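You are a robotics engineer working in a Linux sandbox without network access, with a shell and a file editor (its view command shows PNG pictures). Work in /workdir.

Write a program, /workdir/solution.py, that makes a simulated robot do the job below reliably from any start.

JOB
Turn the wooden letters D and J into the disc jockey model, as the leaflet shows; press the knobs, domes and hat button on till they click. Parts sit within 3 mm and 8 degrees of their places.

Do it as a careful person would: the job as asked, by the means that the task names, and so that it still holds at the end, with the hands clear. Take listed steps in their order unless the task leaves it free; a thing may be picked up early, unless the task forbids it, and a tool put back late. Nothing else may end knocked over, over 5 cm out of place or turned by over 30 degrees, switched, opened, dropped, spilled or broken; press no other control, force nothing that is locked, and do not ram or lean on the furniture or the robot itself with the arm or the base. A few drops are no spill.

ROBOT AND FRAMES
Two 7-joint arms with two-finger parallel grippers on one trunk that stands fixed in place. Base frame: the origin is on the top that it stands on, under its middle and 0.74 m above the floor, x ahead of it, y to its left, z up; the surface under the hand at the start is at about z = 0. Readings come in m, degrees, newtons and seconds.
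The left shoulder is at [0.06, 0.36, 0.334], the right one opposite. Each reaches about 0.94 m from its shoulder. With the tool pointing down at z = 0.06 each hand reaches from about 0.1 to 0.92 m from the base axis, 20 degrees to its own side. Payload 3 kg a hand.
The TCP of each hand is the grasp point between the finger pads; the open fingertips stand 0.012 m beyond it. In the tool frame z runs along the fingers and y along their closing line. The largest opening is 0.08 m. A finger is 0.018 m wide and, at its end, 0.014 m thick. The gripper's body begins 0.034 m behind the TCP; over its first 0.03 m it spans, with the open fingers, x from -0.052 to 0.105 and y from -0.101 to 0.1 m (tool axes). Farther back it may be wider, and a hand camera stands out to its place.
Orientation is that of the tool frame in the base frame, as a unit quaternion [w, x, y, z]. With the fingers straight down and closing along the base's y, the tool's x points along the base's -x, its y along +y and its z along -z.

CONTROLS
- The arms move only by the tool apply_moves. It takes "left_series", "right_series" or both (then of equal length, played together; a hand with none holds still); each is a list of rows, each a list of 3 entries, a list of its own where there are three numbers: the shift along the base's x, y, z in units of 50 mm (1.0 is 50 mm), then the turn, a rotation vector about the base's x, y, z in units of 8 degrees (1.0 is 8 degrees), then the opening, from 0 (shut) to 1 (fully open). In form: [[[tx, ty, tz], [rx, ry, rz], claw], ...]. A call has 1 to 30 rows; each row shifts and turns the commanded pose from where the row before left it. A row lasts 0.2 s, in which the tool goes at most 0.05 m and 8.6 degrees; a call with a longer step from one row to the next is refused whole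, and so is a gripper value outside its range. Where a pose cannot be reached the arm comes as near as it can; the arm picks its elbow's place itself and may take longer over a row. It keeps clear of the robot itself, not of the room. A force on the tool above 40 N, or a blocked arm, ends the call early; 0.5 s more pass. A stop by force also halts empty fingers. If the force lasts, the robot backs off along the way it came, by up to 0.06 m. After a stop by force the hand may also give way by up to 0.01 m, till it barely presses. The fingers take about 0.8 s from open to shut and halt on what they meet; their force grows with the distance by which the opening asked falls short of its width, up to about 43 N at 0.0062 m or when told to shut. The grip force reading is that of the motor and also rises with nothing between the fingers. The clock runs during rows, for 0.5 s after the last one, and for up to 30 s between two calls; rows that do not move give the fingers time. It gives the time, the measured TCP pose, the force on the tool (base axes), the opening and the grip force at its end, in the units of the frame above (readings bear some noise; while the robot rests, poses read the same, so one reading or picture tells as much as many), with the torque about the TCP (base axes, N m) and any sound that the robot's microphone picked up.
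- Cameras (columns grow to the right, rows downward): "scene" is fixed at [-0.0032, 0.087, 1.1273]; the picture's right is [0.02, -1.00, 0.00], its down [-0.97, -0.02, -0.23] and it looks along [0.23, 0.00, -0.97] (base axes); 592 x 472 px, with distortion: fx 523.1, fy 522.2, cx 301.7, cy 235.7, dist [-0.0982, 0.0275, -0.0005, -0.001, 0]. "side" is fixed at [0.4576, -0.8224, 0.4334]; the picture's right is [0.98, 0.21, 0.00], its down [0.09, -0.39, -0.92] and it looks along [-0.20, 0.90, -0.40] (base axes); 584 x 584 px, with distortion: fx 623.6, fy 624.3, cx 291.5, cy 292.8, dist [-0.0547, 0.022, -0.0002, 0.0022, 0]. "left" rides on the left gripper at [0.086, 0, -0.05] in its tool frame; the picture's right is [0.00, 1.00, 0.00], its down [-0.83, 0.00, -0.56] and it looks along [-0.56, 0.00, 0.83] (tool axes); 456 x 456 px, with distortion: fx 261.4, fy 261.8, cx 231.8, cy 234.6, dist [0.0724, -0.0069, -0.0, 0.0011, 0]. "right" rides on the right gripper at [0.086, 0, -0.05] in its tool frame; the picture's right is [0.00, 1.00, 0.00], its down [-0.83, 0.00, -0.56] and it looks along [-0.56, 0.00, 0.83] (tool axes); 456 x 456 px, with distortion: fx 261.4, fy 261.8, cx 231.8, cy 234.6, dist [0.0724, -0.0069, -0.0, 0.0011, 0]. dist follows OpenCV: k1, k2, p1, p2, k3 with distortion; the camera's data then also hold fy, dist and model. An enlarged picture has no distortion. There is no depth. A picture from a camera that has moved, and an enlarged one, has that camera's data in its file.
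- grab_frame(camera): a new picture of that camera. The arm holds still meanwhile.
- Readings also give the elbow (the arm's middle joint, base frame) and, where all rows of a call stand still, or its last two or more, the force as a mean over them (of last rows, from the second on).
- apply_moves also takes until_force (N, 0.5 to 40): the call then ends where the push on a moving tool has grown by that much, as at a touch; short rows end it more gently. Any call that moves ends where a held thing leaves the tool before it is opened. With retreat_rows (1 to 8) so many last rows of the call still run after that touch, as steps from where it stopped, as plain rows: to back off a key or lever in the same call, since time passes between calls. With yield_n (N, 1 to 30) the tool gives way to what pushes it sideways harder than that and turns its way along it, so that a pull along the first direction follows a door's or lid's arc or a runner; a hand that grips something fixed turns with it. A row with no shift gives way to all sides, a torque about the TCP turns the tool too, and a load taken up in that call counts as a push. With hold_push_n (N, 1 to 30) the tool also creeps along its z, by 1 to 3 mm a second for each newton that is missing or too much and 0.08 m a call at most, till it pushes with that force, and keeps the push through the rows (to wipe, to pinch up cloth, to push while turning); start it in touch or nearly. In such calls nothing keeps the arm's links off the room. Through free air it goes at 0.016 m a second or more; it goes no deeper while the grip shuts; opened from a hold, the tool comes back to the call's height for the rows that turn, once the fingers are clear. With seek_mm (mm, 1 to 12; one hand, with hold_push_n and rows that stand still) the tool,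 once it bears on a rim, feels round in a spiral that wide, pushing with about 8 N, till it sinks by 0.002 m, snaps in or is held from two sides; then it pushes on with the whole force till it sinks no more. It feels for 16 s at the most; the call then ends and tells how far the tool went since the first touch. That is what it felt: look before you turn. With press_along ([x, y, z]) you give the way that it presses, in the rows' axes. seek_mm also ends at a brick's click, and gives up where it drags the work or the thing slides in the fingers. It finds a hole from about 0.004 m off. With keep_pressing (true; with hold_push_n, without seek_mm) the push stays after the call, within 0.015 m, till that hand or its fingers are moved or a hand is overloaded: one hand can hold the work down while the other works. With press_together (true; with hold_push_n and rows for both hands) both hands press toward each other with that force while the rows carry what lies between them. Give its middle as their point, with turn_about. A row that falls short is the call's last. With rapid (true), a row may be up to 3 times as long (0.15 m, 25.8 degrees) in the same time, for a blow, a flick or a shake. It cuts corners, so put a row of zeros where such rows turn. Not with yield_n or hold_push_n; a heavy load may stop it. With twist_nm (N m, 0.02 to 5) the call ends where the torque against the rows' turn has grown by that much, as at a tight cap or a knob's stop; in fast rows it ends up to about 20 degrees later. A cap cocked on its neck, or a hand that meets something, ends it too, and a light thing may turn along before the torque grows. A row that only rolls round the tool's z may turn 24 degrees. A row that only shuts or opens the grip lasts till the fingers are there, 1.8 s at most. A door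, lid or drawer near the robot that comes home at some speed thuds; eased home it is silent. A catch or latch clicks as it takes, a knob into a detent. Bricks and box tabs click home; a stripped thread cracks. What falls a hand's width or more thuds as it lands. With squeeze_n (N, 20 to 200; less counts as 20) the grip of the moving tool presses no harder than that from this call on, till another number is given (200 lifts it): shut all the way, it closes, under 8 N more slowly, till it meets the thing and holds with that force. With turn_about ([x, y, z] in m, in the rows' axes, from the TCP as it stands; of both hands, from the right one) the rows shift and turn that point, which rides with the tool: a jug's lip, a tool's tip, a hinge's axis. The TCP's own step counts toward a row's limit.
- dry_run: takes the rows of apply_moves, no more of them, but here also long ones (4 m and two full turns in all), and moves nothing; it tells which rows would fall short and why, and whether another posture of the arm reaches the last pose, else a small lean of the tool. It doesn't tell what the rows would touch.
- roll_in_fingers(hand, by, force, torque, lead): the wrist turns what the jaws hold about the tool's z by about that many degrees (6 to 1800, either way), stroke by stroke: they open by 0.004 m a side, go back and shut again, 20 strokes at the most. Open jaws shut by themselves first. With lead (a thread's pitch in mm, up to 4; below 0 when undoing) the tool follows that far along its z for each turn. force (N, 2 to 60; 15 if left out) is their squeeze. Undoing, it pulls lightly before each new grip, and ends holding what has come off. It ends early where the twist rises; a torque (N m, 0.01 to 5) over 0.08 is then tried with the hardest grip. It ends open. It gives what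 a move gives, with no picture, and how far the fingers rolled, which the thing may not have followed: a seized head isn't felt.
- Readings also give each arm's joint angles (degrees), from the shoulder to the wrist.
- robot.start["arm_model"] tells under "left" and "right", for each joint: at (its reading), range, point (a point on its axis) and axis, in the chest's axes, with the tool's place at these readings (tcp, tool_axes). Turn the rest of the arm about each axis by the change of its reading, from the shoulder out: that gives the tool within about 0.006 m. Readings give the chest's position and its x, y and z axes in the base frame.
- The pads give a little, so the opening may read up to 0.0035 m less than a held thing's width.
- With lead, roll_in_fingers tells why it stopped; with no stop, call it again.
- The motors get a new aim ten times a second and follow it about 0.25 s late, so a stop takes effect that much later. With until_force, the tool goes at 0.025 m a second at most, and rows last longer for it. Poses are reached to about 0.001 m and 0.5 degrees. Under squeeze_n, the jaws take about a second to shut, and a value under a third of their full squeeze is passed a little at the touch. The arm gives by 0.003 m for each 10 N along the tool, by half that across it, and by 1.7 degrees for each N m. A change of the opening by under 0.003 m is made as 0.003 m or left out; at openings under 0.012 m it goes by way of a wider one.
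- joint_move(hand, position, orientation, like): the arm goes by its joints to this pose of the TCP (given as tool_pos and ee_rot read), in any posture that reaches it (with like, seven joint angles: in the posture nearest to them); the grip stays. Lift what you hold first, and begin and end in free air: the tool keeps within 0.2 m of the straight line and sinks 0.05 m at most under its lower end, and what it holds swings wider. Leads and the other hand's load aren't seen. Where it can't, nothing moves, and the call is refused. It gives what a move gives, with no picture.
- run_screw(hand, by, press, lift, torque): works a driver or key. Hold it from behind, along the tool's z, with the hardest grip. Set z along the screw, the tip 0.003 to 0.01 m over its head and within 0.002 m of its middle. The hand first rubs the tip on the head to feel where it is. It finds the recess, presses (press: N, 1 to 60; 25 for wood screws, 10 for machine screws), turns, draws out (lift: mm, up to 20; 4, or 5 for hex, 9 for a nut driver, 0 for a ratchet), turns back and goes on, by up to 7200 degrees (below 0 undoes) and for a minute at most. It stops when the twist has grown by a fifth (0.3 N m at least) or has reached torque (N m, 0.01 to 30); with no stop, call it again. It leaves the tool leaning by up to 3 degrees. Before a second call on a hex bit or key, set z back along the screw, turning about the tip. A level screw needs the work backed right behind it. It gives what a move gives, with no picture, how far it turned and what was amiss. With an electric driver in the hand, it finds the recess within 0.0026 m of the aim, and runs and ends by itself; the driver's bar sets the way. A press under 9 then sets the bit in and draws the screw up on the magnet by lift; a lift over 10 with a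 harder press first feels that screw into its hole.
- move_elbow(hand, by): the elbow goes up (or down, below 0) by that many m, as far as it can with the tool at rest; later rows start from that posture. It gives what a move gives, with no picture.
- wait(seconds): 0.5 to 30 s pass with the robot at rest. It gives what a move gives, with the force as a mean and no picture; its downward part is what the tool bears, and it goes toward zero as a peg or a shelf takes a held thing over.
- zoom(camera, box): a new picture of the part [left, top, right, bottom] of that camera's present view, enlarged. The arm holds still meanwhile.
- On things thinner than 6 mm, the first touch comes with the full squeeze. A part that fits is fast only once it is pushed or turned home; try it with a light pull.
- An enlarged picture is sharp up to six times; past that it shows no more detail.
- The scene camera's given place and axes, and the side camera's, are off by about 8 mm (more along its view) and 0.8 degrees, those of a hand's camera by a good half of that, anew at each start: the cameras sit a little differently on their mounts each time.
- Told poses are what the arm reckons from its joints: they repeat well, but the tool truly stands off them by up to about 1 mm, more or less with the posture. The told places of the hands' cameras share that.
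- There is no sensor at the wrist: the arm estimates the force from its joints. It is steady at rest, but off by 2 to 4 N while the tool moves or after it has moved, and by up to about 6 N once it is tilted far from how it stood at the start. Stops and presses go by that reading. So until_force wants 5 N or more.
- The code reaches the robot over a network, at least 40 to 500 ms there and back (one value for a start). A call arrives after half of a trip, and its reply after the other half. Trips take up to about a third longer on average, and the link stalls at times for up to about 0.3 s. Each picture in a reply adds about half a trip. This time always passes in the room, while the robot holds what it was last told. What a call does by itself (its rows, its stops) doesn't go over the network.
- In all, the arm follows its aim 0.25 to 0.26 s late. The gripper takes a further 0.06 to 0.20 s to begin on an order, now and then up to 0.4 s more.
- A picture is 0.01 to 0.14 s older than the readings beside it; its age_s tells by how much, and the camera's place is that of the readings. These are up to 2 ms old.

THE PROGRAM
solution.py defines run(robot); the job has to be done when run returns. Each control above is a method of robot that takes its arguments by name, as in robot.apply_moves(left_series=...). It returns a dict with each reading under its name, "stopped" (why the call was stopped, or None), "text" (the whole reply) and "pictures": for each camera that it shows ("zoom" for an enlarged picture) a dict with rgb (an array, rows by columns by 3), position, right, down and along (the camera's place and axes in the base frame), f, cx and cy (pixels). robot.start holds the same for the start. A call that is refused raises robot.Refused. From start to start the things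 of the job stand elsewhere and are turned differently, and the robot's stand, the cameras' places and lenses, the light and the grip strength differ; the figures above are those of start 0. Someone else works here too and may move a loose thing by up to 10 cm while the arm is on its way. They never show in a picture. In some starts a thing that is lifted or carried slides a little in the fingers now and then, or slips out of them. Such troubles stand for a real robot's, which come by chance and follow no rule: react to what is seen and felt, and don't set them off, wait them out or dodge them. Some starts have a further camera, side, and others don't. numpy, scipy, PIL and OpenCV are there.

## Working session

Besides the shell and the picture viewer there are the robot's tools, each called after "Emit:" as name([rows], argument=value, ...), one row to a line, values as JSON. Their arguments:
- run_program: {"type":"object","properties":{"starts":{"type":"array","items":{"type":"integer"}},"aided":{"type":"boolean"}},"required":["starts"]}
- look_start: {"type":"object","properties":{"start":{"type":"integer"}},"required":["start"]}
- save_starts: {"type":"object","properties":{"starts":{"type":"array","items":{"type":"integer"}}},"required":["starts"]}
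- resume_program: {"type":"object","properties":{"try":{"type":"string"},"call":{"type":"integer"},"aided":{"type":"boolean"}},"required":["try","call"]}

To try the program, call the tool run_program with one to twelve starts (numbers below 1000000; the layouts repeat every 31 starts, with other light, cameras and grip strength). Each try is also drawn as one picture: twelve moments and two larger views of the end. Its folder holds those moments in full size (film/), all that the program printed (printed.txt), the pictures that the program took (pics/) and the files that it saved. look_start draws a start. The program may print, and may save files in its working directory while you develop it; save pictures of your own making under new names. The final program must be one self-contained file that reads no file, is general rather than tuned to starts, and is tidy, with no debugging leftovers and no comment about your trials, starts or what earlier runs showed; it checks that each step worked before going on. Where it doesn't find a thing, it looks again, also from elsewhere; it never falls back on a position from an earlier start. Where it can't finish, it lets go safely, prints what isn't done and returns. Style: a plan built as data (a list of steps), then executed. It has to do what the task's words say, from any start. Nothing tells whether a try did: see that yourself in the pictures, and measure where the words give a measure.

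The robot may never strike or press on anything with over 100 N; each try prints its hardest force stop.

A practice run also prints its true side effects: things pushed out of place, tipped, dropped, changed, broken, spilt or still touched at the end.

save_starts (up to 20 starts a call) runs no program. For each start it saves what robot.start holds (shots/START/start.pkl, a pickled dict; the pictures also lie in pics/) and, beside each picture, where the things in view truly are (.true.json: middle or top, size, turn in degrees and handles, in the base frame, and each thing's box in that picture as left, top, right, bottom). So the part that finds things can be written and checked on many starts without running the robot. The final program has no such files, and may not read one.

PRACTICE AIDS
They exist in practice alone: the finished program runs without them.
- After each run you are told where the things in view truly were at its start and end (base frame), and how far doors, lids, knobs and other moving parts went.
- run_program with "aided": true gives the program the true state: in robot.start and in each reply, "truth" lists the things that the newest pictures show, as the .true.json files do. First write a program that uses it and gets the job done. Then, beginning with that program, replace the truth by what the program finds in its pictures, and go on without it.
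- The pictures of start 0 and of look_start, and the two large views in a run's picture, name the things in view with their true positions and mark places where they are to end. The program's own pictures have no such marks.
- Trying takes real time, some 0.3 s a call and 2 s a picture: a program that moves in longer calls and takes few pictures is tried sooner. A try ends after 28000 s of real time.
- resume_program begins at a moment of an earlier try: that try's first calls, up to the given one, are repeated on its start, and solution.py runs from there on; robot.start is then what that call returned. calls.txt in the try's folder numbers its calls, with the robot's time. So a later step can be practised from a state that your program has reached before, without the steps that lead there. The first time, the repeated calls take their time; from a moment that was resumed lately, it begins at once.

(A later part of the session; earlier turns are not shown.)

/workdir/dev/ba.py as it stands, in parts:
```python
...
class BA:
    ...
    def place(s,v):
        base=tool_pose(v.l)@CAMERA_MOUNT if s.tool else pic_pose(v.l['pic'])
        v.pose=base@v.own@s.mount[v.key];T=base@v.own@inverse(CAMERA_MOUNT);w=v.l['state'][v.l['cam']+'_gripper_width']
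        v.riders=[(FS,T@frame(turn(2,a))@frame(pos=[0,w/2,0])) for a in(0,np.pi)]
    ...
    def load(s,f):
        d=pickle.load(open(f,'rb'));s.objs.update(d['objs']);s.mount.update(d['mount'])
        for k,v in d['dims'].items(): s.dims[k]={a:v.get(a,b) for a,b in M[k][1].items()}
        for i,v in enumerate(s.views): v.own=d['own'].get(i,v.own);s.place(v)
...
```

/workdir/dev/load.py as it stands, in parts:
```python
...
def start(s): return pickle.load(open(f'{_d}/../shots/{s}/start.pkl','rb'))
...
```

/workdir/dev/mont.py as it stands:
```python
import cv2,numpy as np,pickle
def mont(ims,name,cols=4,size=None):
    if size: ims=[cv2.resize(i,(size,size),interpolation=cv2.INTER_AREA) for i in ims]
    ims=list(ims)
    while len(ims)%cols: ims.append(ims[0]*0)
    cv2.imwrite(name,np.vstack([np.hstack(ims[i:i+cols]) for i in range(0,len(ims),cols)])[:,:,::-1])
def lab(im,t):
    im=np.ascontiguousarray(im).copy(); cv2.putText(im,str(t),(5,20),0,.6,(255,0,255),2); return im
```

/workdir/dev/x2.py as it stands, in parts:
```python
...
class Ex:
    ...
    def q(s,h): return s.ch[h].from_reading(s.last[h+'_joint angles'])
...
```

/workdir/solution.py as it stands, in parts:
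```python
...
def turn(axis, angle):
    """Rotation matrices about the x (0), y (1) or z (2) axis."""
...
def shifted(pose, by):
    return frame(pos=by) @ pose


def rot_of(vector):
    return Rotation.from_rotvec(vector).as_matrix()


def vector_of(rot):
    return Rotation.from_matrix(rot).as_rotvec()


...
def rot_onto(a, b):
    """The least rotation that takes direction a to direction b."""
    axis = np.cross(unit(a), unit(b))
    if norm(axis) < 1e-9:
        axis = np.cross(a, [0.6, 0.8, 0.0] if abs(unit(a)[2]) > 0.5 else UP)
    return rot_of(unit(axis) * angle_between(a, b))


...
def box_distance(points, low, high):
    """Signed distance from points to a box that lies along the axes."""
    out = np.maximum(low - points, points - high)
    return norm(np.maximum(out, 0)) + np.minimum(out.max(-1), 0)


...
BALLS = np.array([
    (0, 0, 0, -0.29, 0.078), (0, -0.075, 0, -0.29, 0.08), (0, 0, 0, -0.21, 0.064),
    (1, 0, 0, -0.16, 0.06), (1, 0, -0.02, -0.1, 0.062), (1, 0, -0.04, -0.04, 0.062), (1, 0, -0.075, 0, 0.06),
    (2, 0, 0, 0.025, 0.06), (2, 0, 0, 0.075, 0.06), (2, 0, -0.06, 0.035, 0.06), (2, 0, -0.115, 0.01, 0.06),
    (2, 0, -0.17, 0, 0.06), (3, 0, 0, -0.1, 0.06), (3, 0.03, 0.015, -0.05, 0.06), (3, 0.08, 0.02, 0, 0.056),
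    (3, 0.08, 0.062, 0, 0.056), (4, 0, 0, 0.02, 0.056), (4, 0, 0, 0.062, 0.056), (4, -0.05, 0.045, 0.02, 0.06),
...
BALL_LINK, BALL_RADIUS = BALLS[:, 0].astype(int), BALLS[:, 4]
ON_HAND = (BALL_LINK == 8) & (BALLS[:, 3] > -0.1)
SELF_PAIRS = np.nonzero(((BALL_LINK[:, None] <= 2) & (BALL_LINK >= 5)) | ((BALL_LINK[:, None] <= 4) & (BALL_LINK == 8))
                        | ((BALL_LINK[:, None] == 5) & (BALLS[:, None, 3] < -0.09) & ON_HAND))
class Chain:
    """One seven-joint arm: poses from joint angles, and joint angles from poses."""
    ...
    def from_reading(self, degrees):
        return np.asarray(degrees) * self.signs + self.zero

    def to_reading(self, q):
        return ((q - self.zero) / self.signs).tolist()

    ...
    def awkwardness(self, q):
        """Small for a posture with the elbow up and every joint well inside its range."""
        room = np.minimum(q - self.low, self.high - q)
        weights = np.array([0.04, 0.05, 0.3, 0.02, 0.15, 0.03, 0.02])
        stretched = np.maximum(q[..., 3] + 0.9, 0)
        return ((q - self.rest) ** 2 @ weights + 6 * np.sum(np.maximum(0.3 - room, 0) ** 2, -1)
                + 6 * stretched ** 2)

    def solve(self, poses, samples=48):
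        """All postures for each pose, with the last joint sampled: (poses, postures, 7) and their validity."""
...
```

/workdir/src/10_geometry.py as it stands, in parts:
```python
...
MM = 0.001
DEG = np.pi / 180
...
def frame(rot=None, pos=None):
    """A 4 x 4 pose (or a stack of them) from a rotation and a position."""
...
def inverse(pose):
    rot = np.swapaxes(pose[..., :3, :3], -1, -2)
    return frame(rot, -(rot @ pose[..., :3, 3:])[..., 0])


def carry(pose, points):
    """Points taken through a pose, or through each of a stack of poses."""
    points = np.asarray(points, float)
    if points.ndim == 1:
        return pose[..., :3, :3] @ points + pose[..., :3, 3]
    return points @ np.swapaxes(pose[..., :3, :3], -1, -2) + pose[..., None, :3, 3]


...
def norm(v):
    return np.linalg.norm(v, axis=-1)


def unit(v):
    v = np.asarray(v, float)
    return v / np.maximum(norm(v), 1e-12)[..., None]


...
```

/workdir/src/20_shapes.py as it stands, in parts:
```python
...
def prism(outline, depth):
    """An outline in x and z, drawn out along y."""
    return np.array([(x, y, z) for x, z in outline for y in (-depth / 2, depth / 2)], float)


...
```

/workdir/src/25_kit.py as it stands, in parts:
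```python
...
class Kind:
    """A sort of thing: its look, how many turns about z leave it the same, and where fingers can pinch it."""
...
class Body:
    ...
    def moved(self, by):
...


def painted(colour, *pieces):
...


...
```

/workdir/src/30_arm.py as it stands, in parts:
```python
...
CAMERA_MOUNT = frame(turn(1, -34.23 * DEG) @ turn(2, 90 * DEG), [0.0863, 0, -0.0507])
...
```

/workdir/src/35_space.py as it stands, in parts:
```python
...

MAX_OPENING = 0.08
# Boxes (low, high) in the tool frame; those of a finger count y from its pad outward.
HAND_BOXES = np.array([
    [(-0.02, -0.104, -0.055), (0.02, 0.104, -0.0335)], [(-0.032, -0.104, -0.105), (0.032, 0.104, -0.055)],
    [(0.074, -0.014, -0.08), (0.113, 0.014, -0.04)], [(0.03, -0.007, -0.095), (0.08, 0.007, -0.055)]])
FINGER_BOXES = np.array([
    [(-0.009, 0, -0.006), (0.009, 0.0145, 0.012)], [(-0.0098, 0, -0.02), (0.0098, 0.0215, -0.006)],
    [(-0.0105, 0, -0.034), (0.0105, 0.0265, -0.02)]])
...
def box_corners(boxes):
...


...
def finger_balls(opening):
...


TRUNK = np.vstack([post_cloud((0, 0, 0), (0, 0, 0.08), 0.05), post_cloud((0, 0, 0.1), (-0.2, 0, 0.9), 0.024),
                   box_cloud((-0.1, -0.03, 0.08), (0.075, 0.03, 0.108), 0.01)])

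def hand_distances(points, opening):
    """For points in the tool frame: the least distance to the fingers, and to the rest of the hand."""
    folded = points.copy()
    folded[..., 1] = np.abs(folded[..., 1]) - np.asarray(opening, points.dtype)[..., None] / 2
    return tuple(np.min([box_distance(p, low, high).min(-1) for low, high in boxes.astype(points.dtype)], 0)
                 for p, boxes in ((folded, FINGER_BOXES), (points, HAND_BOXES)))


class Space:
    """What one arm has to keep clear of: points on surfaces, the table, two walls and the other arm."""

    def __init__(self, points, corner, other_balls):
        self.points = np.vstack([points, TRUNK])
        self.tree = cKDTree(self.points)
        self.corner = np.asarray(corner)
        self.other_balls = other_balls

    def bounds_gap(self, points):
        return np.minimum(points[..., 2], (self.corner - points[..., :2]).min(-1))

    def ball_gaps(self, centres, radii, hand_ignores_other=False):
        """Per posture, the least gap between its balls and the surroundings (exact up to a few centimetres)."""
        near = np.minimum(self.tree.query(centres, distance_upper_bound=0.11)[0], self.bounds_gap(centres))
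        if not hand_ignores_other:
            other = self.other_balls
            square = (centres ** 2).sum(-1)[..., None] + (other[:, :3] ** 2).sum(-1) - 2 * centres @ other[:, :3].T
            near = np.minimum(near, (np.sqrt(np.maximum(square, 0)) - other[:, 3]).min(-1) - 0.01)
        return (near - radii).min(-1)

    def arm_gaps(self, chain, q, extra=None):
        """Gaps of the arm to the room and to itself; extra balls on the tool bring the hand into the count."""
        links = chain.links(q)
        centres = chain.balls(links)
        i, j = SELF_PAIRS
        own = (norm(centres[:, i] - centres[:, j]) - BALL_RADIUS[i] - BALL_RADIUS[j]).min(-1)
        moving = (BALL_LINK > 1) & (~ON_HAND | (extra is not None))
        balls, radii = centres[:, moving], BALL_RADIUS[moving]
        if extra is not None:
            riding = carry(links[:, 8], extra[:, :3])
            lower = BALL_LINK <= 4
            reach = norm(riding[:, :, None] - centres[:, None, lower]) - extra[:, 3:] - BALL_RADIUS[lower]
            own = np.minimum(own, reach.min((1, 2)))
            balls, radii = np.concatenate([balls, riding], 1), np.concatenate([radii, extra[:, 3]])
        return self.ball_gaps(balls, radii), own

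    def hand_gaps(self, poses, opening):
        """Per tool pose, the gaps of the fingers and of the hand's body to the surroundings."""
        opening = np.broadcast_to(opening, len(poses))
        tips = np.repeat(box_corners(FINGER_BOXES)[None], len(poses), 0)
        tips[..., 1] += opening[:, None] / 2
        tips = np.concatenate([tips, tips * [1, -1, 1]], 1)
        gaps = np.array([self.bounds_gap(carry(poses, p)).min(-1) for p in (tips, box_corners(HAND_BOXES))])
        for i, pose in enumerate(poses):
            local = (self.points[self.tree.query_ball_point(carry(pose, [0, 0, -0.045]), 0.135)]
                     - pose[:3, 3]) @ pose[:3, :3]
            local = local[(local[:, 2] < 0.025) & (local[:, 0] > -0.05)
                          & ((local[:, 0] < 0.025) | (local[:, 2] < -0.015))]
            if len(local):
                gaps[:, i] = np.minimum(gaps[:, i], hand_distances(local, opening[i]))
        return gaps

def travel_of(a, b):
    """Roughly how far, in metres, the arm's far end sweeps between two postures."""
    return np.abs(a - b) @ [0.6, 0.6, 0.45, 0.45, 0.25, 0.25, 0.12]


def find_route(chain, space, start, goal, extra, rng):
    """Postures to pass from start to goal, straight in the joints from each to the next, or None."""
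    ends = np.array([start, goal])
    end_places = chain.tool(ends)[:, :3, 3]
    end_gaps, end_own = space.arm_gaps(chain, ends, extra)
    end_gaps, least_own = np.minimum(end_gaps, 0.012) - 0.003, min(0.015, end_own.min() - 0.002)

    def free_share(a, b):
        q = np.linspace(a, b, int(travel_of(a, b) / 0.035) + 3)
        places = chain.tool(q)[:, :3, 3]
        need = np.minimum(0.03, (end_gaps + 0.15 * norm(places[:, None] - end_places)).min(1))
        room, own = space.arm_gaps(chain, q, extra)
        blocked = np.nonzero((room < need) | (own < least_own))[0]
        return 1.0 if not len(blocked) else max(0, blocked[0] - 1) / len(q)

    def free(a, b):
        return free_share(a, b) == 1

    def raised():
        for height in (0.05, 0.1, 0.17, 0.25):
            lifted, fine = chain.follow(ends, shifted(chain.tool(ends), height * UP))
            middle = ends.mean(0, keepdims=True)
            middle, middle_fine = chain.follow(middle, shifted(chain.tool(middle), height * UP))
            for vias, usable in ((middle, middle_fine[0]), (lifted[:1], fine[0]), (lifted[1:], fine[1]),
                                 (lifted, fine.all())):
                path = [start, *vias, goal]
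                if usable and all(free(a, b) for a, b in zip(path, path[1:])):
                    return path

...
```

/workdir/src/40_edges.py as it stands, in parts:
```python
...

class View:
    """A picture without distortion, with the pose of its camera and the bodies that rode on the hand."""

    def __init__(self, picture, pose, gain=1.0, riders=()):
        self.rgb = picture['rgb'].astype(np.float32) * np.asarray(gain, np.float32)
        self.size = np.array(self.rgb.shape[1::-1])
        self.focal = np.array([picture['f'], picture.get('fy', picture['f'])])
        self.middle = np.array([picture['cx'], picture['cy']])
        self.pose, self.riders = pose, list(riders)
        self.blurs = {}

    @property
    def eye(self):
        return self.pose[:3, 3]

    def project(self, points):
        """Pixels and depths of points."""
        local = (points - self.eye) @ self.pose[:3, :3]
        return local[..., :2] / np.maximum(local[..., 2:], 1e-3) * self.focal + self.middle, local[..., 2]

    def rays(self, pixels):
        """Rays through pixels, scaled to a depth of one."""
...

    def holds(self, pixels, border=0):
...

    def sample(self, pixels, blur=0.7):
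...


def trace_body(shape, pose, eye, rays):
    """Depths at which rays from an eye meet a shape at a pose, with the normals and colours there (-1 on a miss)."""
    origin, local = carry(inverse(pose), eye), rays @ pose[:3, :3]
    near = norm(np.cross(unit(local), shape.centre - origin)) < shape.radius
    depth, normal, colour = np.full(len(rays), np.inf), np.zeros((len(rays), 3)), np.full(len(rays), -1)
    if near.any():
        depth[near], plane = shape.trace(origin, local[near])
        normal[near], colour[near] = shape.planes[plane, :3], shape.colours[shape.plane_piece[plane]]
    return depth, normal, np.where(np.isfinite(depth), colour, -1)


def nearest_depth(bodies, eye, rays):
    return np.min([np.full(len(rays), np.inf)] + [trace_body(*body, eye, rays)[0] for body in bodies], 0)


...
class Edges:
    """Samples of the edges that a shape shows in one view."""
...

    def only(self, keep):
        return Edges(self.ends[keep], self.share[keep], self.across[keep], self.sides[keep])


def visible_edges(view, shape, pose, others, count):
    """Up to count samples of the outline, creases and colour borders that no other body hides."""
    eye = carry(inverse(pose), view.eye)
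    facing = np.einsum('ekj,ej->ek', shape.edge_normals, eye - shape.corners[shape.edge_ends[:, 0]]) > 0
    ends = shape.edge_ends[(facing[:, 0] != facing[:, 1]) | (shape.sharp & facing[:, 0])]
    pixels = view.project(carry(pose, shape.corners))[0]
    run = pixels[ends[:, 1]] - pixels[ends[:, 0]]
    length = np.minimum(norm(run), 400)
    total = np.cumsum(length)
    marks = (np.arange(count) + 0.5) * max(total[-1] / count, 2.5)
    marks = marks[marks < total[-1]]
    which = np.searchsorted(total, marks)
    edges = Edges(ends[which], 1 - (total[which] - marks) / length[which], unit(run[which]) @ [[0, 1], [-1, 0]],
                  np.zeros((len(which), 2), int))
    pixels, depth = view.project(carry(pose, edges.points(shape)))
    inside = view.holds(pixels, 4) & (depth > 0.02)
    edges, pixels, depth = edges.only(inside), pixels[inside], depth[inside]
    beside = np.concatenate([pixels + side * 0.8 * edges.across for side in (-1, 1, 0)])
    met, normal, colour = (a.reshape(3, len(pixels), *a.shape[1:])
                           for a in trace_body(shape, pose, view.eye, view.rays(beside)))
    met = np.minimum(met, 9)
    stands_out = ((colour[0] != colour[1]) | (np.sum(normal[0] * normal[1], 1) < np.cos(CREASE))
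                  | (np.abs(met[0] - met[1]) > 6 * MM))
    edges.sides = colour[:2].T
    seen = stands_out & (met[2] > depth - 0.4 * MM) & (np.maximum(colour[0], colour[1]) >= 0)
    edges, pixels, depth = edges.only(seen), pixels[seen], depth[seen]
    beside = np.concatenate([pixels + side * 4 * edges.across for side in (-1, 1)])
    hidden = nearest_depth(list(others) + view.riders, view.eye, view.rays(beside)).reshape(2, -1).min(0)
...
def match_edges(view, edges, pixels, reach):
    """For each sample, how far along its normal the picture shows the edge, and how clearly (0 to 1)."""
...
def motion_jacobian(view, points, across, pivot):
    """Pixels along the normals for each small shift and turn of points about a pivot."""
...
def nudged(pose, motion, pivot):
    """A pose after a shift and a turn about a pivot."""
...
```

```bash
cd /workdir; python - <<'E'
s=open('src/40_edges.py').read()
old=s[s.index('class View:'):s.index('    @property\n    def eye')]
new='''class Camera:
    """What has been learnt of a camera: how it truly sits on its mount, how sure that is, and its colour cast."""

    def __init__(self):
        self.correction = np.eye(4)
        self.covariance = np.diag([6 * MM] * 3 + [0.6 * DEG] * 3) ** 2
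        self.gain = np.ones(3, np.float32)


class View:
    """A picture without distortion, with the pose of its camera and the robot's bodies that may show in it."""

    def __init__(self, picture, camera, riders=(), balls=np.zeros((0, 4))):
        self.raw, self.camera, self.riders, self.balls = picture['rgb'], camera, list(riders), balls
        self.size = np.array(self.raw.shape[1::-1])
        self.focal = np.array([picture['f'], picture.get('fy', picture['f'])])
        self.middle = np.array([picture['cx'], picture['cy']])
        u, _, vt = np.linalg.svd(np.transpose([picture['right'], picture['down'], picture['along']]))
        self.told = frame(u @ vt, picture['position'])
        self.blurs = {}

    @property
    def pose(self):
        return self.told @ self.camera.correction

    @property
    def tool(self):
        return self.told @ inverse(CAMERA_MOUNT)

    @property
    def rgb(self):
        return self.raw * self.camera.gain

'''
s=s.replace(old,new)
s=s.replace('''def trace_body(shape, pose, eye, rays):
    """Depths at which rays from an eye meet a shape at a pose, with the normals and colours there (-1 on a miss)."""
    origin, local = carry(inverse(pose), eye), rays @ pose[:3, :3]
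    near = norm(np.cross(unit(local), shape.centre - origin)) < shape.radius
''','''def trace_body(body, eye, rays):
    """Depths at which rays from an eye meet a body, with the normals and colours there (-1 on a miss)."""
    shape = body.shape
    origin, local = (eye - body.pose[:3, 3]) @ body.pose[:3, :3], rays @ body.pose[:3, :3]
    to_centre = shape.centre - origin
    near = to_centre @ to_centre - (local @ to_centre) ** 2 / np.sum(local ** 2, 1) < shape.radius ** 2
''')
s=s.replace("trace_body(*body, eye, rays)[0] for body in bodies], 0)","trace_body(body, eye, rays)[0] for body in bodies], 0)")
s=s.replace('''def visible_edges(view, shape, pose, others, count):
    """Up to count samples of the outline, creases and colour borders that no other body hides."""
''','''def visible_edges(view, body, others, count):
    """Up to count samples of the outline, creases and colour borders that no other body hides."""
    shape, pose = body.shape, body.pose
''')
s=s.replace("trace_body(shape, pose, view.eye, view.rays(beside))","trace_body(body, view.eye, view.rays(beside))")
open('src/40_edges.py','w').write(s)
E
cat > src/55_room.py <<'E'

# ----------------------------------------------------------------------------
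# The room
# ----------------------------------------------------------------------------

TABLE = np.array([0.8, 1.4])
LEAFLET = Kind(painted('white', prism([(0, 0), (200, 0), (200, 5), (166, 262), (160, 262)], 420)))
LEAFLET_FROM_CORNER = np.array([-0.215, -0.7, 0])


def warmth(rgb):
    return np.log((rgb[..., 0] + 8) / (rgb[..., 2] + 8))


def find_corner(views):
    """The table's far left corner, from where its warm wood gives way to the pale walls and the leaflet."""
    pairs = []
    for step in (0.012, 0.025):
        pairs += [((-step, y, 0), (step, y, 0)) for y in np.arange(-1.38, 0, 0.03) if abs(y + 0.7) > 0.3]
        pairs += [((x, -step, 0), (x, step, 0)) for x in np.arange(-0.7, 0, 0.03)]
        slope = np.array([0.16, 0, 0.26])
        pairs += [LEAFLET_FROM_CORNER + y * Y + [-step * X, step / 2 * unit(slope)] for y in np.arange(-0.2, 0.21, 0.02)]
        pairs += [LEAFLET_FROM_CORNER + share * slope + np.outer([0.21 + step, 0.21 - step / 2], side * Y)
                  for share in np.arange(0.03, 0.5, 0.05) for side in (1, -1)]
    pairs = np.array(pairs)
    corners = np.stack(np.meshgrid(np.arange(0.5, 0.95, 0.006), np.arange(0.4, 1.1, 0.006), [0]), -1).reshape(-1, 3)
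    score = np.zeros(len(corners))
    for view in views:
        for chunk in np.array_split(np.arange(len(corners)), 8):
            pixels, depth = view.project(corners[chunk, None, None] + pairs)
            warm = warmth(view.sample(pixels, 1.5))
            seen = (view.holds(pixels) & (depth > 0.1)).all(-1)
            score[chunk] += (seen * np.clip(warm[..., 0] - warm[..., 1] - 0.03, -0.15, 0.15)).sum(-1)
    return corners[score.argmax()]
E
cat >> dev/load.py <<'E'
def undist(p):
    K=np.array([[p['f'],0,p['cx']],[0,p.get('fy',p['f']),p['cy']],[0,0,1]]);q=dict(p);q['rgb']=cv2.undistort(p['rgb'],K,np.array(p['dist']));q.pop('dist');return q
np.set_printoptions(suppress=True,linewidth=200,precision=3)
def truth(s):
    import json
    T={}
    for cam in ('scene','side','left','right'):
        try:
            for t in json.load(open(f'{_d}/../shots/{s}/pics/000_{cam}.true.json'))['things']:
                if not any(np.allclose(u['centre'],t['centre']) for u in T.get(t['name'],[])): T.setdefault(t['name'],[]).append(t)
        except FileNotFoundError: pass
    return T
E
cd dev; cat > /tmp/t1.py <<'E'
import sys; sys.path.insert(0,'/workdir/dev')
from load import *
import time
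for s in range(34):
    st=start(s);V={c:View(undist(p),Camera()) for c,p in st['pictures'].items()};d=np.array(truth(s)['desk top'][0]['centre'])[:2];t=time.time()
    c=find_corner(V.values())
    print(s,c[:2],c[:2]-d,find_corner([V['scene']])[:2]-d,find_corner([V['scene'],V['left'],V['right']])[:2]-d,round(time.time()-t,1),np.round(st['left_tool_pos'],2),np.round(st['right_tool_pos'],2))
E
python /tmp/t1.py
```

```text
0 [0.68  0.772] [0.425 0.37 ] [0.425 0.376] [0.425 0.376] 2.2 [0.46 0.49 0.3 ] [ 0.52 -0.04  0.35]
1 [0.722 0.538] [0.417 0.386] [0.405 0.392] [0.411 0.386] 2.1 [0.55 0.08 0.35] [ 0.54 -0.37  0.35]
2 [0.68 0.79] [0.425 0.388] [0.425 0.394] [0.425 0.388] 2.1 [0.45 0.5  0.31] [ 0.61 -0.    0.34]
3 [0.716 0.718] [0.411 0.366] [0.447 0.372] [0.411 0.354] 2.2 [0.5  0.45 0.26] [ 0.52 -0.04  0.33]
4 [0.722 0.61 ] [0.417 0.358] [0.417 0.352] [0.417 0.352] 2.1 [0.49 0.26 0.29] [ 0.56 -0.11  0.32]
5 [0.722 0.832] [0.444 0.417] [0.468 0.417] [0.468 0.417] 2.1 [0.49 0.46 0.34] [0.64 0.02 0.31]
6 [0.728 0.724] [0.423 0.372] [0.423 0.384] [0.423 0.384] 2.1 [0.54 0.4  0.3 ] [ 0.6  -0.1   0.26]
7 [0.734 0.628] [0.429 0.376] [0.423 0.376] [0.423 0.376] 2.1 [0.55 0.15 0.31] [ 0.49 -0.32  0.31]
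8 [0.734 0.928] [0.429 0.376] [0.447 0.376] [0.435 0.376] 2.0 [0.44 0.49 0.35] [0.63 0.06 0.24]
9 [0.71  0.538] [0.405 0.386] [0.399 0.38 ] [0.411 0.392] 2.0 [0.62 0.2  0.29] [ 0.56 -0.31  0.25]
10 [0.728 0.724] [0.423 0.372] [0.405 0.366] [0.423 0.372] 2.1 [0.53 0.41 0.27] [ 0.6  -0.11  0.31]
11 [0.728 0.628] [0.426 0.375] [0.432 0.393] [0.432 0.387] 2.0 [0.56 0.07 0.26] [ 0.43 -0.42  0.35]
12 [0.674 0.796] [0.419 0.394] [0.419 0.4  ] [0.419 0.394] 2.0 [0.42 0.52 0.28] [0.51 0.06 0.26]
13 [0.722 0.766] [0.417 0.364] [0.411 0.364] [0.417 0.364] 2.1 [0.44 0.42 0.35] [0.56 0.05 0.3 ]
14 [0.734 0.832] [0.431 0.38 ] [0.413 0.38 ] [0.425 0.38 ] 2.1 [0.38 0.51 0.28] [0.48 0.08 0.27]
15 [0.746 0.952] [0.441 0.4  ] [0.447 0.394] [0.423 0.388] 2.1 [0.41 0.51 0.3 ] [0.48 0.02 0.25]
16 [0.728 0.772] [0.423 0.37 ] [0.411 0.37 ] [0.423 0.376] 2.2 [0.45 0.45 0.32] [ 0.54 -0.07  0.3 ]
17 [0.722 0.952] [0.417 0.4  ] [0.411 0.412] [0.417 0.406] 2.2 [0.43 0.46 0.35] [0.55 0.1  0.35]
18 [0.728 0.82 ] [0.423 0.368] [0.417 0.362] [0.423 0.368] 2.1 [0.4  0.52 0.33] [ 0.55 -0.02  0.3 ]
19 [0.71  0.526] [0.405 0.374] [0.405 0.386] [0.405 0.38 ] 2.0 [0.63 0.02 0.35] [ 0.5  -0.44  0.26]
20 [0.686 0.766] [0.431 0.364] [0.443 0.364] [0.443 0.358] 2.1 [0.49 0.27 0.26] [ 0.59 -0.11  0.25]
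21 [0.728 0.76 ] [0.423 0.358] [0.423 0.364] [0.423 0.364] 2.1 [0.49 0.29 0.3 ] [ 0.55 -0.07  0.34]
22 [0.728 0.562] [0.423 0.41 ] [0.435 0.416] [0.423 0.416] 2.1 [0.65 0.16 0.3 ] [ 0.55 -0.32  0.27]
23 [0.674 0.796] [0.42  0.397] [0.438 0.403] [0.438 0.397] 2.1 [0.42 0.5  0.24] [0.59 0.06 0.34]
24 [0.734 0.598] [0.429 0.346] [0.423 0.334] [0.429 0.34 ] 2.1 [0.57 0.22 0.27] [ 0.5  -0.34  0.34]
25 [0.71  0.874] [0.403 0.495] [0.403 0.495] [0.403 0.495] 2.1 [0.47 0.45 0.33] [0.56 0.05 0.27]
26 [0.668 0.724] [0.413 0.372] [0.407 0.366] [0.407 0.372] 2.2 [0.53 0.32 0.28] [ 0.55 -0.14  0.3 ]
27 [0.71 0.7 ] [0.405 0.335] [0.417 0.335] [0.417 0.329] 2.1 [0.49 0.35 0.28] [ 0.68 -0.14  0.31]
28 [0.68  0.772] [0.452 0.356] [0.452 0.35 ] [0.452 0.356] 2.2 [0.45 0.5  0.24] [ 0.56 -0.04  0.33]
29 [0.728 0.79 ] [0.423 0.388] [0.423 0.388] [0.423 0.376] 2.1 [0.51 0.44 0.26] [ 0.54 -0.05  0.34]
30 [0.722 0.898] [0.417 0.346] [0.423 0.352] [0.417 0.352] 2.1 [0.41 0.44 0.29] [0.62 0.01 0.33]
31 [0.686 0.778] [0.431 0.376] [0.437 0.376] [0.431 0.376] 2.2 [0.47 0.47 0.35] [ 0.48 -0.05  0.29]
32 [0.722 0.532] [0.417 0.38 ] [0.441 0.362] [0.423 0.374] 2.1 [0.58 0.11 0.28] [ 0.49 -0.28  0.27]
33 [0.686 0.772] [0.431 0.37 ] [0.449 0.37 ] [0.431 0.37 ] 2.1 [0.47 0.47 0.31] [0.55 0.01 0.27]
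```

```bash
cd /workdir; cat > src/45_fit.py <<'E'

def spread(shift, angle):
    """A covariance of small motions, from the likely shift in mm and turn in degrees (one value, or one per axis)."""
    return np.diag(np.r_[np.broadcast_to(shift, 3) * MM, np.broadcast_to(angle, 3) * DEG]) ** 2


LOOSE = spread(15, 20)
FINE_REACHES = (1.5, 0.8, 0.4)
WIDE_REACHES = (5, 3) + FINE_REACHES


@dataclass
class Fit:
    motion: np.ndarray      # takes the bodies from where they were thought to be to where they show
    covariance: np.ndarray
    support: np.ndarray     # per view, the weight of the edges that were found and of all that were sought
    lesson: tuple           # the camera's correction and its covariance after this fit

    @property
    def share(self):
        return self.support[:, 0].sum() / max(self.support[:, 1].sum(), 1e-6)


def fit_edges(sightings, others=(), prior=LOOSE, reaches=WIDE_REACHES, count=160, wobble=0.3, blur=0.06, learn=False):
    """Moves rigid groups of bodies, one group for each view, all by one motion until their edges match the pictures.

    Each view may be off by a wobble of its own, and each edge by a blur (in mm, like the reaches of the search).
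    With learn, the mount of the camera that took all the views is estimated along with it.
    """
    camera = sightings[0][0].camera
    correction = camera.correction
    pivot = sightings[0][1][0].centre
    size = 12 + 3 * len(sightings)
    stiffness = np.diag(np.full(size, (wobble * MM) ** -2))
    stiffness[:6, :6] = np.linalg.inv(prior)
    stiffness[6:12, 6:12] = np.linalg.inv(camera.covariance)
    state = np.zeros(size)
    for reach in reaches:
        motion = nudged(np.eye(4), state[:6], pivot)
        rows, support = [], np.zeros((len(sightings), 2))
        for index, (view, bodies) in enumerate(sightings):
            own = slice(12 + 3 * index, 15 + 3 * index)
            group = [body.moved(shifted(motion, state[own])) for body in bodies]
            found = [(body, visible_edges(view, body, [b for b in group if b is not body] + list(others), count))
                     for body in group]
            edges = Edges(*(np.concatenate([getattr(e, name) for _, e in found]) for name in vars(found[0][1])))
            if len(edges.share) < 4:
                continue
            points = np.vstack([carry(body.pose, e.points(body.shape)) for body, e in found])
            pixels, depth = view.project(points)
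            scale = view.focal[0] * MM / np.median(depth)
            offsets, clarity = match_edges(view, edges, pixels, max(2.5, reach * scale))
            jacobian = np.zeros((len(points), size))
            jacobian[:, :6] = motion_jacobian(view, points, edges.across, pivot + state[:3])
            jacobian[:, own] = jacobian[:, :3]
            if learn:
                by_eye = -motion_jacobian(view, points, edges.across, view.eye)
                jacobian[:, 6:12] = (by_eye.reshape(-1, 3) @ view.pose[:3, :3]).reshape(-1, 6)
            noise = max(0.7, max(blur, reach / 4) * scale)
            rows.append((jacobian / noise, (offsets + jacobian @ state) / noise,
                         clarity * edges.weight * min(1, 30 / len(points))))
            close = np.abs(offsets) < max(1.5, 0.3 * scale)
            support[index] = edges.weight @ (close * np.minimum(1, 2 * clarity)), edges.weight.sum()
        information = stiffness
        if rows:
            jacobian, wanted, weight = map(np.concatenate, zip(*rows))
            for width, power in ((3, 1), (2, 1), (1.5, 1), (1.5, 2), (1.5, 2)):
                trust = weight / (1 + ((wanted - jacobian @ state) / width) ** 2) ** power
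                information = stiffness + jacobian.T @ (jacobian * trust[:, None])
                state = np.linalg.solve(information, jacobian.T @ (trust * wanted))
        camera.correction = correction @ frame(rot_of(state[9:12]), state[6:9])
    covariance = np.linalg.inv(information)
    lesson, camera.correction = (camera.correction, covariance[6:12, 6:12]), correction
    return Fit(nudged(np.eye(4), state[:6], pivot), covariance[:6, :6], support, lesson)
E
python - <<'E'
s=open('src/40_edges.py').read()
s=s.replace('''    def only(self, keep):''','''    @property
    def weight(self):
        """Borders of a colour count fully; creases, and wood against the wooden table, show less surely."""
        faint = (self.sides < 0) | (self.sides == COLOUR_INDEX['wood'])
        return np.where((self.sides[:, 0] == self.sides[:, 1]) | faint.all(1), 0.45, 1.0)

    def only(self, keep):''')
s=s.replace('''    total = np.cumsum(length)
''','''    total = np.cumsum(length) + 1e-9
''')
open('src/40_edges.py','w').write(s)

s=open('src/35_space.py').read()
old=s[s.index('class Space:'):s.index('def travel_of')]
new='''class Space:
    """What one arm has to keep clear of: bodies, loose points, the table, two walls and the other arm's balls."""

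    def __init__(self, bodies, points, corner, other_balls):
        self.bodies, self.corner, self.other_balls = bodies, corner[:2], other_balls
        self.points = np.vstack([TRUNK, points] + [body.cloud for body in bodies]).astype(np.float32)
        self.tree = cKDTree(self.points)

    def bounds_gap(self, points):
        return np.minimum(points[..., 2], (self.corner - points[..., :2]).min(-1))

    def arm_gaps(self, chain, q, extra=None):
        """Gaps of the arm to the room and to itself; extra balls on the tool bring the hand into the count."""
        links = chain.links(q)
        centres = chain.balls(links)
        i, j = SELF_PAIRS
        own = (norm(centres[:, i] - centres[:, j]) - BALL_RADIUS[i] - BALL_RADIUS[j]).min(-1)
        moving = (BALL_LINK > 1) & (~ON_HAND | (extra is not None))
        balls, radii = centres[:, moving], BALL_RADIUS[moving]
        if extra is not None:
            riding = carry(links[:, 8], extra[:, :3])
            lower = BALL_LINK <= 4
            reach = norm(riding[:, :, None] - centres[:, None, lower]) - extra[:, 3:] - BALL_RADIUS[lower]
            own = np.minimum(own, reach.min((1, 2)))
            balls, radii = np.concatenate([balls, riding], 1), np.concatenate([radii, extra[:, 3]])
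        other = self.other_balls
        square = (balls ** 2).sum(-1)[..., None] + (other[:, :3] ** 2).sum(-1) - 2 * balls @ other[:, :3].T
        near = np.minimum(self.tree.query(balls, distance_upper_bound=0.11)[0], self.bounds_gap(balls))
        near = np.minimum(near, (np.sqrt(np.maximum(square, 0)) - other[:, 3]).min(-1) - 0.01)
        return (near - radii).min(-1), own

    def hand_gaps(self, pose, opening):
        """The gaps of the fingers and of the hand's body to the surroundings, exact up to a centimetre."""
        tips = box_corners(FINGER_BOXES) + Y * opening / 2
        tips, hand = carry(pose, np.vstack([tips, tips * [1, -1, 1]])), carry(pose, box_corners(HAND_BOXES))
        gaps = np.minimum([self.bounds_gap(tips).min(), self.bounds_gap(hand).min()],
                          hand_distances(self.points, pose, opening))
        for body in self.bodies:
            if body.shape.radius > 0.06:
                gaps[0] = min(gaps[0], body.shape.depth(carry(inverse(body.pose), tips)).min())
        return gaps


'''
s=s.replace(old,new)
old=s[s.index('def hand_distances'):s.index('class Space:')]
new='''def hand_distances(points, pose, opening):
    """The least distance from points to the fingers, and to the rest of the hand, exact up to a centimetre."""
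    x, y, z = pose[:3, :3].T.astype(np.float32) @ points.T - (pose[:3, 3] @ pose[:3, :3]).astype(np.float32)[:, None]
    y = np.abs(y)
    by_finger = (np.abs(x) < 0.02) & (z < 0.022) & (z > -0.044) & (y < opening / 2 + 0.036)
    by_hand = (z < -0.023) & (z > -0.115) & (x > -0.042) & (x < 0.123) & (y < 0.114)
    return [box_distance(np.c_[x[near], y[near] - inset, z[near]][:, None], boxes[:, 0], boxes[:, 1]).min(initial=0.01)
            for near, inset, boxes in ((by_finger, opening / 2, FINGER_BOXES), (by_hand, 0, HAND_BOXES))]


'''
s=s.replace(old,new)
old=s[s.index('def find_route'):s.index('    def free(a, b):')]
new='''def find_route(chain, space, start, goal, extra, rng):
    """Postures to pass from start to goal, straight in the joints from each to the next, or None."""
    def lowest(q):
        hand = np.vstack([BALLS[ON_HAND, 1:], extra])
        return (carry(chain.tool(q), hand[:, :3])[..., 2] - hand[:, 3]).min(-1)

    ends = np.array([start, goal])
    end_places = chain.tool(ends)[:, :3, 3]
    end_gaps, end_own = space.arm_gaps(chain, ends, extra)
    end_gaps, least_own = np.minimum(end_gaps, 0.012) - 0.003, min(0.015, end_own.min() - 0.002)
    least_height = min(TRAVEL_HEIGHT, lowest(ends).min()) - 0.01

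    def free_share(a, b):
        q = np.linspace(a, b, int(travel_of(a, b) / 0.03) + 3)
        places = chain.tool(q)[:, :3, 3]
        need = np.minimum(0.03, (end_gaps + 0.15 * norm(places[:, None] - end_places)).min(1))
        room, own = space.arm_gaps(chain, q, extra)
        blocked = np.nonzero((room < need) | (own < least_own) | (lowest(q) < least_height))[0]
        return 1.0 if not len(blocked) else max(0, blocked[0] - 1) / len(q)

'''
s=s.replace(old,new)
s=s.replace("MAX_OPENING = 0.08\n","MAX_OPENING = 0.08\nTRAVEL_HEIGHT = 0.095  # above any loose part, wherever it may have been put\n")
open('src/35_space.py','w').write(s)
E
cat > src/60_hand.py <<'E'

# ----------------------------------------------------------------------------
# A hand with its arm and its camera
# ----------------------------------------------------------------------------

ROW_TIME, ROW_SHIFT, ROW_TURN, MAX_ROWS = 0.2, 0.05, 8 * DEG, 30
TOOL_DOWN = np.diag([-1.0, 1.0, -1.0])
HAND_BLOCKS = Kind(painted('white', *(box_corners(box[None]) / MM for box in HAND_BOXES)))


class Setback(Exception):
    """Something didn't go as planned; the step may be tried again."""


class Hand:
    def __init__(self, cell, side):
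        start = cell.robot.start
        self.cell, self.side = cell, side
        self.chain = Chain(side, start)
        self.camera = Camera()
        self.optics = start['pictures'][side]
        self.asked_opening = start[f'{side}_gripper_width']
        self.load = None  # the part between the fingers, with its pose in the tool frame
        self.parked = False
        self.offsets = []

    def reading(self, name):
        return np.array(self.cell.reply[f'{self.side}_{name}'], float)

    @property
    def other(self):
        return next(hand for hand in self.cell.hands if hand is not self)

    @property
    def q(self):
        return self.chain.from_reading(self.reading('joint angles'))

    @property
    def pose(self):
        return frame(Rotation.from_quat(np.roll(self.reading('ee_rot'), -1)).as_matrix(), self.reading('tool_pos'))

    @property
    def opening(self):
        return float(self.reading('gripper_width'))

    def balls(self, q=None):
        return np.c_[self.chain.balls(self.chain.links(self.q if q is None else q)), BALL_RADIUS]

    def riding_balls(self):
        """Balls in the tool frame round the fingers and what they hold."""
        balls = [finger_balls(self.opening)]
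        if self.load:
            cloud = self.load.cloud
            cells = cloud[np.unique(np.round(cloud / 0.016), axis=0, return_index=True)[1]]
            balls.append(np.c_[cells, np.full(len(cells), 0.012)])
        return np.vstack(balls)

    def fingers(self, pose, opening=None):
        half = (self.opening if opening is None else opening) / 2
        return [Body(FINGER, pose @ frame(turn(2, angle)) @ frame(pos=half * Y)) for angle in (0, np.pi)]

    # -- seeing

    def snap(self, box):
        """An enlarged picture, placed in the same frame as the arm's own readings."""
        picture = dict(self.cell.call('zoom', camera=self.side, box=[float(b) for b in box])['pictures']['zoom'])
        if len(self.offsets) < 24:
            self.offsets.append(picture['position'] - carry(self.pose, CAMERA_MOUNT[:3, 3]))
        picture['position'] = picture['position'] - np.mean(self.offsets, 0)
        view = View(picture, self.camera, balls=np.vstack([self.balls()[BALL_LINK < 5], self.other.balls()]))
        view.riders = self.fingers(view.tool) + self.other.fingers(self.other.pose) + [Body(HAND_BLOCKS, self.other.pose)]
        return view

    def zoom_on(self, points, margin):
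        """A picture of points with a margin round them."""
        local = carry(inverse(self.pose @ CAMERA_MOUNT @ self.camera.correction), points)
        flat = local[:, :2] / np.maximum(local[:, 2:], 0.02)
        flat *= 1 + self.optics['dist'][0] * np.minimum(np.sum(flat ** 2, 1, keepdims=True), 2)
        size = min(self.optics['rgb'].shape[:2])
        pixels = np.clip(flat * self.optics['f'] + [self.optics['cx'], self.optics['cy']], 0, size)
        half = np.ptp(pixels, axis=0).max() / 2 + margin * self.optics['f'] / max(np.median(local[:, 2]), 0.05)
        half = np.clip(half, size / 12, size / 2)
        middle = np.clip((pixels.min(0) + pixels.max(0)) / 2, half, size - half)
        return self.snap([*(middle - half), *(middle + half)])

    def tiles(self, count):
        step = min(self.optics['rgb'].shape[:2]) / count
        return [self.snap(np.array([i, j, i + 1, j + 1]) * step) for i in range(count) for j in range(count)]

    def calibrate(self):
        """Finds how the camera sits on the hand from the fingers, at two openings."""
        sightings = []
        for opening in (0.02, MAX_OPENING):
            self.grip(opening)
            for index, finger in enumerate(self.fingers(self.pose)):
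                view = self.zoom_on(carry(finger.pose, [[0, 0.007, 0]]), 0.023)
                sightings.append((view, self.fingers(view.tool)))
                view.riders = []
        for reaches in ((9, 6, 4, 2.5), (3, 1.5, 0.8, 0.4, 0.4)):
            fit = fit_edges(sightings, prior=spread(0.05, 0.01), reaches=reaches, wobble=0.05, blur=0.25, learn=True)
            self.camera.correction = fit.lesson[0]
        self.camera.covariance = fit.lesson[1] * 4
        return fit.share

    # -- moving

    def rows(self, shift, rotation, count):
        claw = float(np.clip(self.asked_opening / MAX_OPENING, 0, 1))
        return [[(shift / count / ROW_SHIFT).tolist(), (rotation / count / ROW_TURN).tolist(), claw]] * count

    def play(self, rows, **options):
        self.parked = False
        return self.cell.call('apply_moves', **{f'{self.side}_series': rows}, **options)

    def grip(self, opening):
        self.asked_opening = min(opening, MAX_OPENING)
        return self.play(self.rows(np.zeros(3), np.zeros(3), 1))

    def glide(self, goal, speed=0.15, start=None, **options):
        """Moves the tool straight to a pose; gives the reason if the move was stopped."""
        start = self.pose if start is None else start
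        shift, rotation = goal[:3, 3] - start[:3, 3], vector_of(goal[:3, :3] @ start[:3, :3].T)
        count = max(1, int(np.ceil(max(norm(shift) / (speed * ROW_TIME), norm(rotation) / (0.8 * ROW_TURN)))))
        rows = self.rows(shift, rotation, count)
        for first in range(0, count, MAX_ROWS):
            stopped = self.play(rows[first:first + MAX_ROWS], **options)['stopped']
            if stopped:
                return stopped

    def postures(self, space, poses, costs, extra, samples=24):
        """Postures clear of everything that reach any of the poses, with the pose's index, the best first."""
        q, valid = self.chain.solve(poses, samples)
        which, q = np.nonzero(valid)[0], q[valid]
        order = np.argsort(np.asarray(costs)[which] + self.chain.awkwardness(q) + 0.3 * travel_of(q, self.q))[:3000]
        for batch in np.array_split(order, len(order) // 100 + 1):
            if len(batch):
                room, own = space.arm_gaps(self.chain, q[batch], extra)
                yield from ((q[i], which[i]) for i in batch[(room > 0.015) & (own > 0.018)])

    def travel(self, space, goal):
        """Goes to a posture through free air; tells whether it got there."""
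        route = find_route(self.chain, space, self.q, goal, self.riding_balls(), self.cell.rng)
        for q in route or ():
            pose = self.chain.tool(q)
            self.parked = False
            try:
                reply = self.cell.call('joint_move', hand=self.side, position=pose[:3, 3].tolist(),
                                       orientation=np.roll(Rotation.from_matrix(pose[:3, :3]).as_quat(), 1).tolist(),
                                       like=self.chain.to_reading(q))
            except self.cell.robot.Refused:
                return False
            if reply['stopped']:
                raise Setback(f'the {self.side} arm was stopped on its way: {reply["stopped"]}')
            if travel_of(self.q, q) > 0.45:
                return False
        return route is not None

    def go_to_any(self, poses, costs):
        """Goes to the best of several tool poses; gives its index, or None."""
        space, tried = self.cell.space(self), []
        for q, index in self.postures(space, poses, costs, self.riding_balls()):
            if all(travel_of(q, other) > 0.15 for other in tried):
                if self.travel(space, q):
                    return index
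                tried.append(q)
                if len(tried) == 6:
                    break

    def rest_postures(self):
        """Folded high over the shoulder, the most outward first."""
        outward = 1 if self.side == 'left' else -1
        return np.array([[outward * yaw * DEG, -0.75, 0, -2.25, 0, 1.6, roll * DEG]
                         for yaw in range(75, -16, -15) for roll in (0, 90, -90)])

    def rest_posture(self):
        space = Space(self.cell.fixtures, np.zeros((0, 3)), self.cell.bounds, np.array([[9.0, 0, 0, 0]]))
        q = self.rest_postures()
        return q[np.argmax(np.minimum(space.arm_gaps(self.chain, q, self.riding_balls())[0], 0.035))]

    def park(self):
        if not self.parked:
            goal = self.rest_posture()
            if not any(self.travel(self.cell.space(self), goal) for _ in range(2)):
                poses = shifted(self.chain.tool(goal), self.cell.rng.normal(0, 0.03, (20, 3)))
                if self.go_to_any(poses, np.zeros(len(poses))) is None:
                    raise Setback(f'the {self.side} arm finds no way to its rest')
            self.parked = True


def camera_poses(point, directions, distances, leans):
    """Tool poses from which the camera sees a point from the given directions, so many degrees off the tool's z."""
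    poses, origins = [], []
    for index, direction in enumerate(directions):
        for lean in leans:
            upright_rot = rot_onto(turn(1, -lean * DEG) @ Z, -direction)
            rots = rot_of(np.outer(np.arange(12) * 30 * DEG, direction)) @ upright_rot
            for distance in distances:
                poses.append(frame(rots, point + distance * direction - rots @ CAMERA_MOUNT[:3, 3]))
                origins += [(index, distance)] * 12
    poses, origins = np.concatenate(poses), np.array(origins)
    return poses, origins[:, 0].astype(int), origins[:, 1]
E
cat > src/70_cell.py <<'E'

class Cell:
    """The robot and what it knows of its surroundings."""

    def __init__(self, robot):
        self.robot, self.reply = robot, robot.start
        self.rng = np.random.default_rng(1)
        self.hands = [Hand(self, side) for side in ('left', 'right')]
        self.corner, self.doubt = None, 0.0
        self.fixtures, self.things = [], []
        self.clutter = np.zeros((0, 3))

    def call(self, name, **arguments):
        self.reply = getattr(self.robot, name)(**arguments)
        return self.reply

    @property
    def bounds(self):
        return self.corner - self.doubt

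    def space(self, hand, without=(), other_q=None):
        bodies = [body for body in self.fixtures + self.things if body not in without]
        other = hand.other
        pose = other.pose if other_q is None else other.chain.tool(other_q)
        riding = other.riding_balls()
        balls = np.vstack([other.balls(other_q), np.c_[carry(pose, riding[:, :3]), riding[:, 3]]])
        return Space(bodies, self.clutter, self.bounds, balls)

    def set_room(self, views, doubt):
        self.corner, self.doubt = find_corner(views), doubt
        self.fixtures = [Body(LEAFLET, frame(pos=self.corner + LEAFLET_FROM_CORNER))]

    def first_look(self):
        views = [View(self.call('zoom', camera=name, box=[0, 0, *picture['rgb'].shape[1::-1]])['pictures']['zoom'],
                      Camera()) for name, picture in self.robot.start['pictures'].items()]
        self.set_room(views, 0.03)
        return views

    def overview(self, hand, eye, target, tiles=2):
        """Pictures of the table from about a given place."""
        offsets = np.array([(0, 0, 0), (-0.06, 0, 0.03), (0, -0.07 * np.sign(eye[1]), 0), (0, 0, 0.08)])
        options = [camera_poses(target, [unit(eye + offset - target)], [norm(eye + offset - target)], (22, 32))[0]
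                   for offset in offsets]
        hand.other.park()
        if hand.go_to_any(np.concatenate(options), np.repeat([0, 0.6, 0.6, 0.8], len(options[0]))) is None:
            return []
        return hand.tiles(tiles)

    def survey(self):
        views = []
        middle = self.corner[1] - TABLE[1] / 2
        for hand, side in zip(self.hands, (1, -1)):
            for x, y in ((0.2, 0.16), (0.46, 0.16), (0.5, 0.47), (0.26, 0.5)):
                eye = np.array([x, middle + side * y, 0.42])
                views += self.overview(hand, eye, np.array([0.18 + 0.45 * x, eye[1] - 0.02 * side, 0]))
        return views
E
cat > dev/build.sh <<'E'
#!/bin/bash
# usage: build.sh [extra dev files]  -> /workdir/solution.py
cd /workdir; cat src/[1-9]*.py "$@" > solution.py; python -c "compile(open('/workdir/solution.py').read(),'s','exec')" && wc -l solution.py
E
chmod +x dev/build.sh
cat > dev/hooks.py <<'E'


# ---- development hooks
import pickle,time
np.set_printoptions(suppress=True,linewidth=200,precision=3)
KINDS={k:v for k,v in globals().items() if isinstance(v,Kind)}
KNAME={v:k for k,v in KINDS.items()}
def pack(o):
    if isinstance(o,View): return dict(_='view',raw=o.raw,focal=o.focal,middle=o.middle,told=o.told,riders=pack(o.riders),balls=o.balls,cam=id(o.camera),corr=o.camera.correction,cov=o.camera.covariance,gain=o.camera.gain)
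    if isinstance(o,Body): return dict(_='body',kind=KNAME[o.kind],pose=o.pose)
    if isinstance(o,Kind): return dict(_='kind',kind=KNAME[o])
    if isinstance(o,(list,tuple)): return [pack(x) for x in o]
    if isinstance(o,dict): return {k:pack(x) for k,x in o.items()}
    return o
def dump(name,**kw): pickle.dump(pack(kw),open(name+'.pkl','wb'))
T0=time.time()
def say(cell,*a): print('[%4.0f|%4.0f]'%(cell.reply['time'],time.time()-T0),*a,flush=True)
E
cat >> dev/load.py <<'E'
KINDS={k:v for k,v in globals().items() if isinstance(v,Kind)}
KNAME={v:k for k,v in KINDS.items()}
def unpack(o,cams):
    if isinstance(o,dict):
        t=o.get('_')
        if t=='view':
            if o['cam'] not in cams: c=cams[o['cam']]=Camera();c.correction,c.covariance,c.gain=o['corr'],o['cov'],o['gain']
            v=View.__new__(View);v.raw=o['raw'];v.focal=o['focal'];v.middle=o['middle'];v.told=o['told'];v.riders=unpack(o['riders'],cams);v.balls=o['balls'];v.camera=cams[o['cam']];v.blurs={};v.size=np.array(v.raw.shape[1::-1]);return v
        if t=='body': return Body(KINDS[o['kind']],o['pose'])
        if t=='kind': return KINDS[o['kind']]
        return {k:unpack(x,cams) for k,x in o.items()}
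    if isinstance(o,list): return [unpack(x,cams) for x in o]
    return o
def undump(f,cams=None): return unpack(pickle.load(open(f,'rb')),{} if cams is None else cams)
def overlay(v,bodies,others=(),scale=1,col=(0,255,255),n=300):
    im=cv2.resize(np.clip(v.rgb,0,255).astype('u1'),None,fx=scale,fy=scale,interpolation=cv2.INTER_CUBIC)
    for b in bodies:
        e=visible_edges(v,b,[o for o in list(bodies)+list(others) if o is not b],n)
        for p in v.project(carry(b.pose,e.points(b.shape)))[0]: cv2.circle(im,tuple(np.round(((p+.5)*scale-.5)*8).astype(int)),7*scale,(255,0,0) if b.kind is HEADPHONES else col,-1,cv2.LINE_AA,3)
    return im
E
cat > dev/e3.py <<'E'
def run(robot):
    c=Cell(robot); first=c.first_look(); say(c,'corner',c.corner,[v.size for v in first])
    for h in c.hands:
        s=h.calibrate(); say(c,h.side,round(s,2),h.camera.correction[:3,3]/MM,vector_of(h.camera.correction[:3,:3])/DEG)
    views=c.survey(); say(c,'survey',len(views)//4,find_corner(views))
    dump('survey',views=views,first=first,corner=c.corner,start={k:v for k,v in robot.start.items() if k!='pictures'})
E
dev/build.sh dev/hooks.py dev/e3.py
```

```text
1285 solution.py
```

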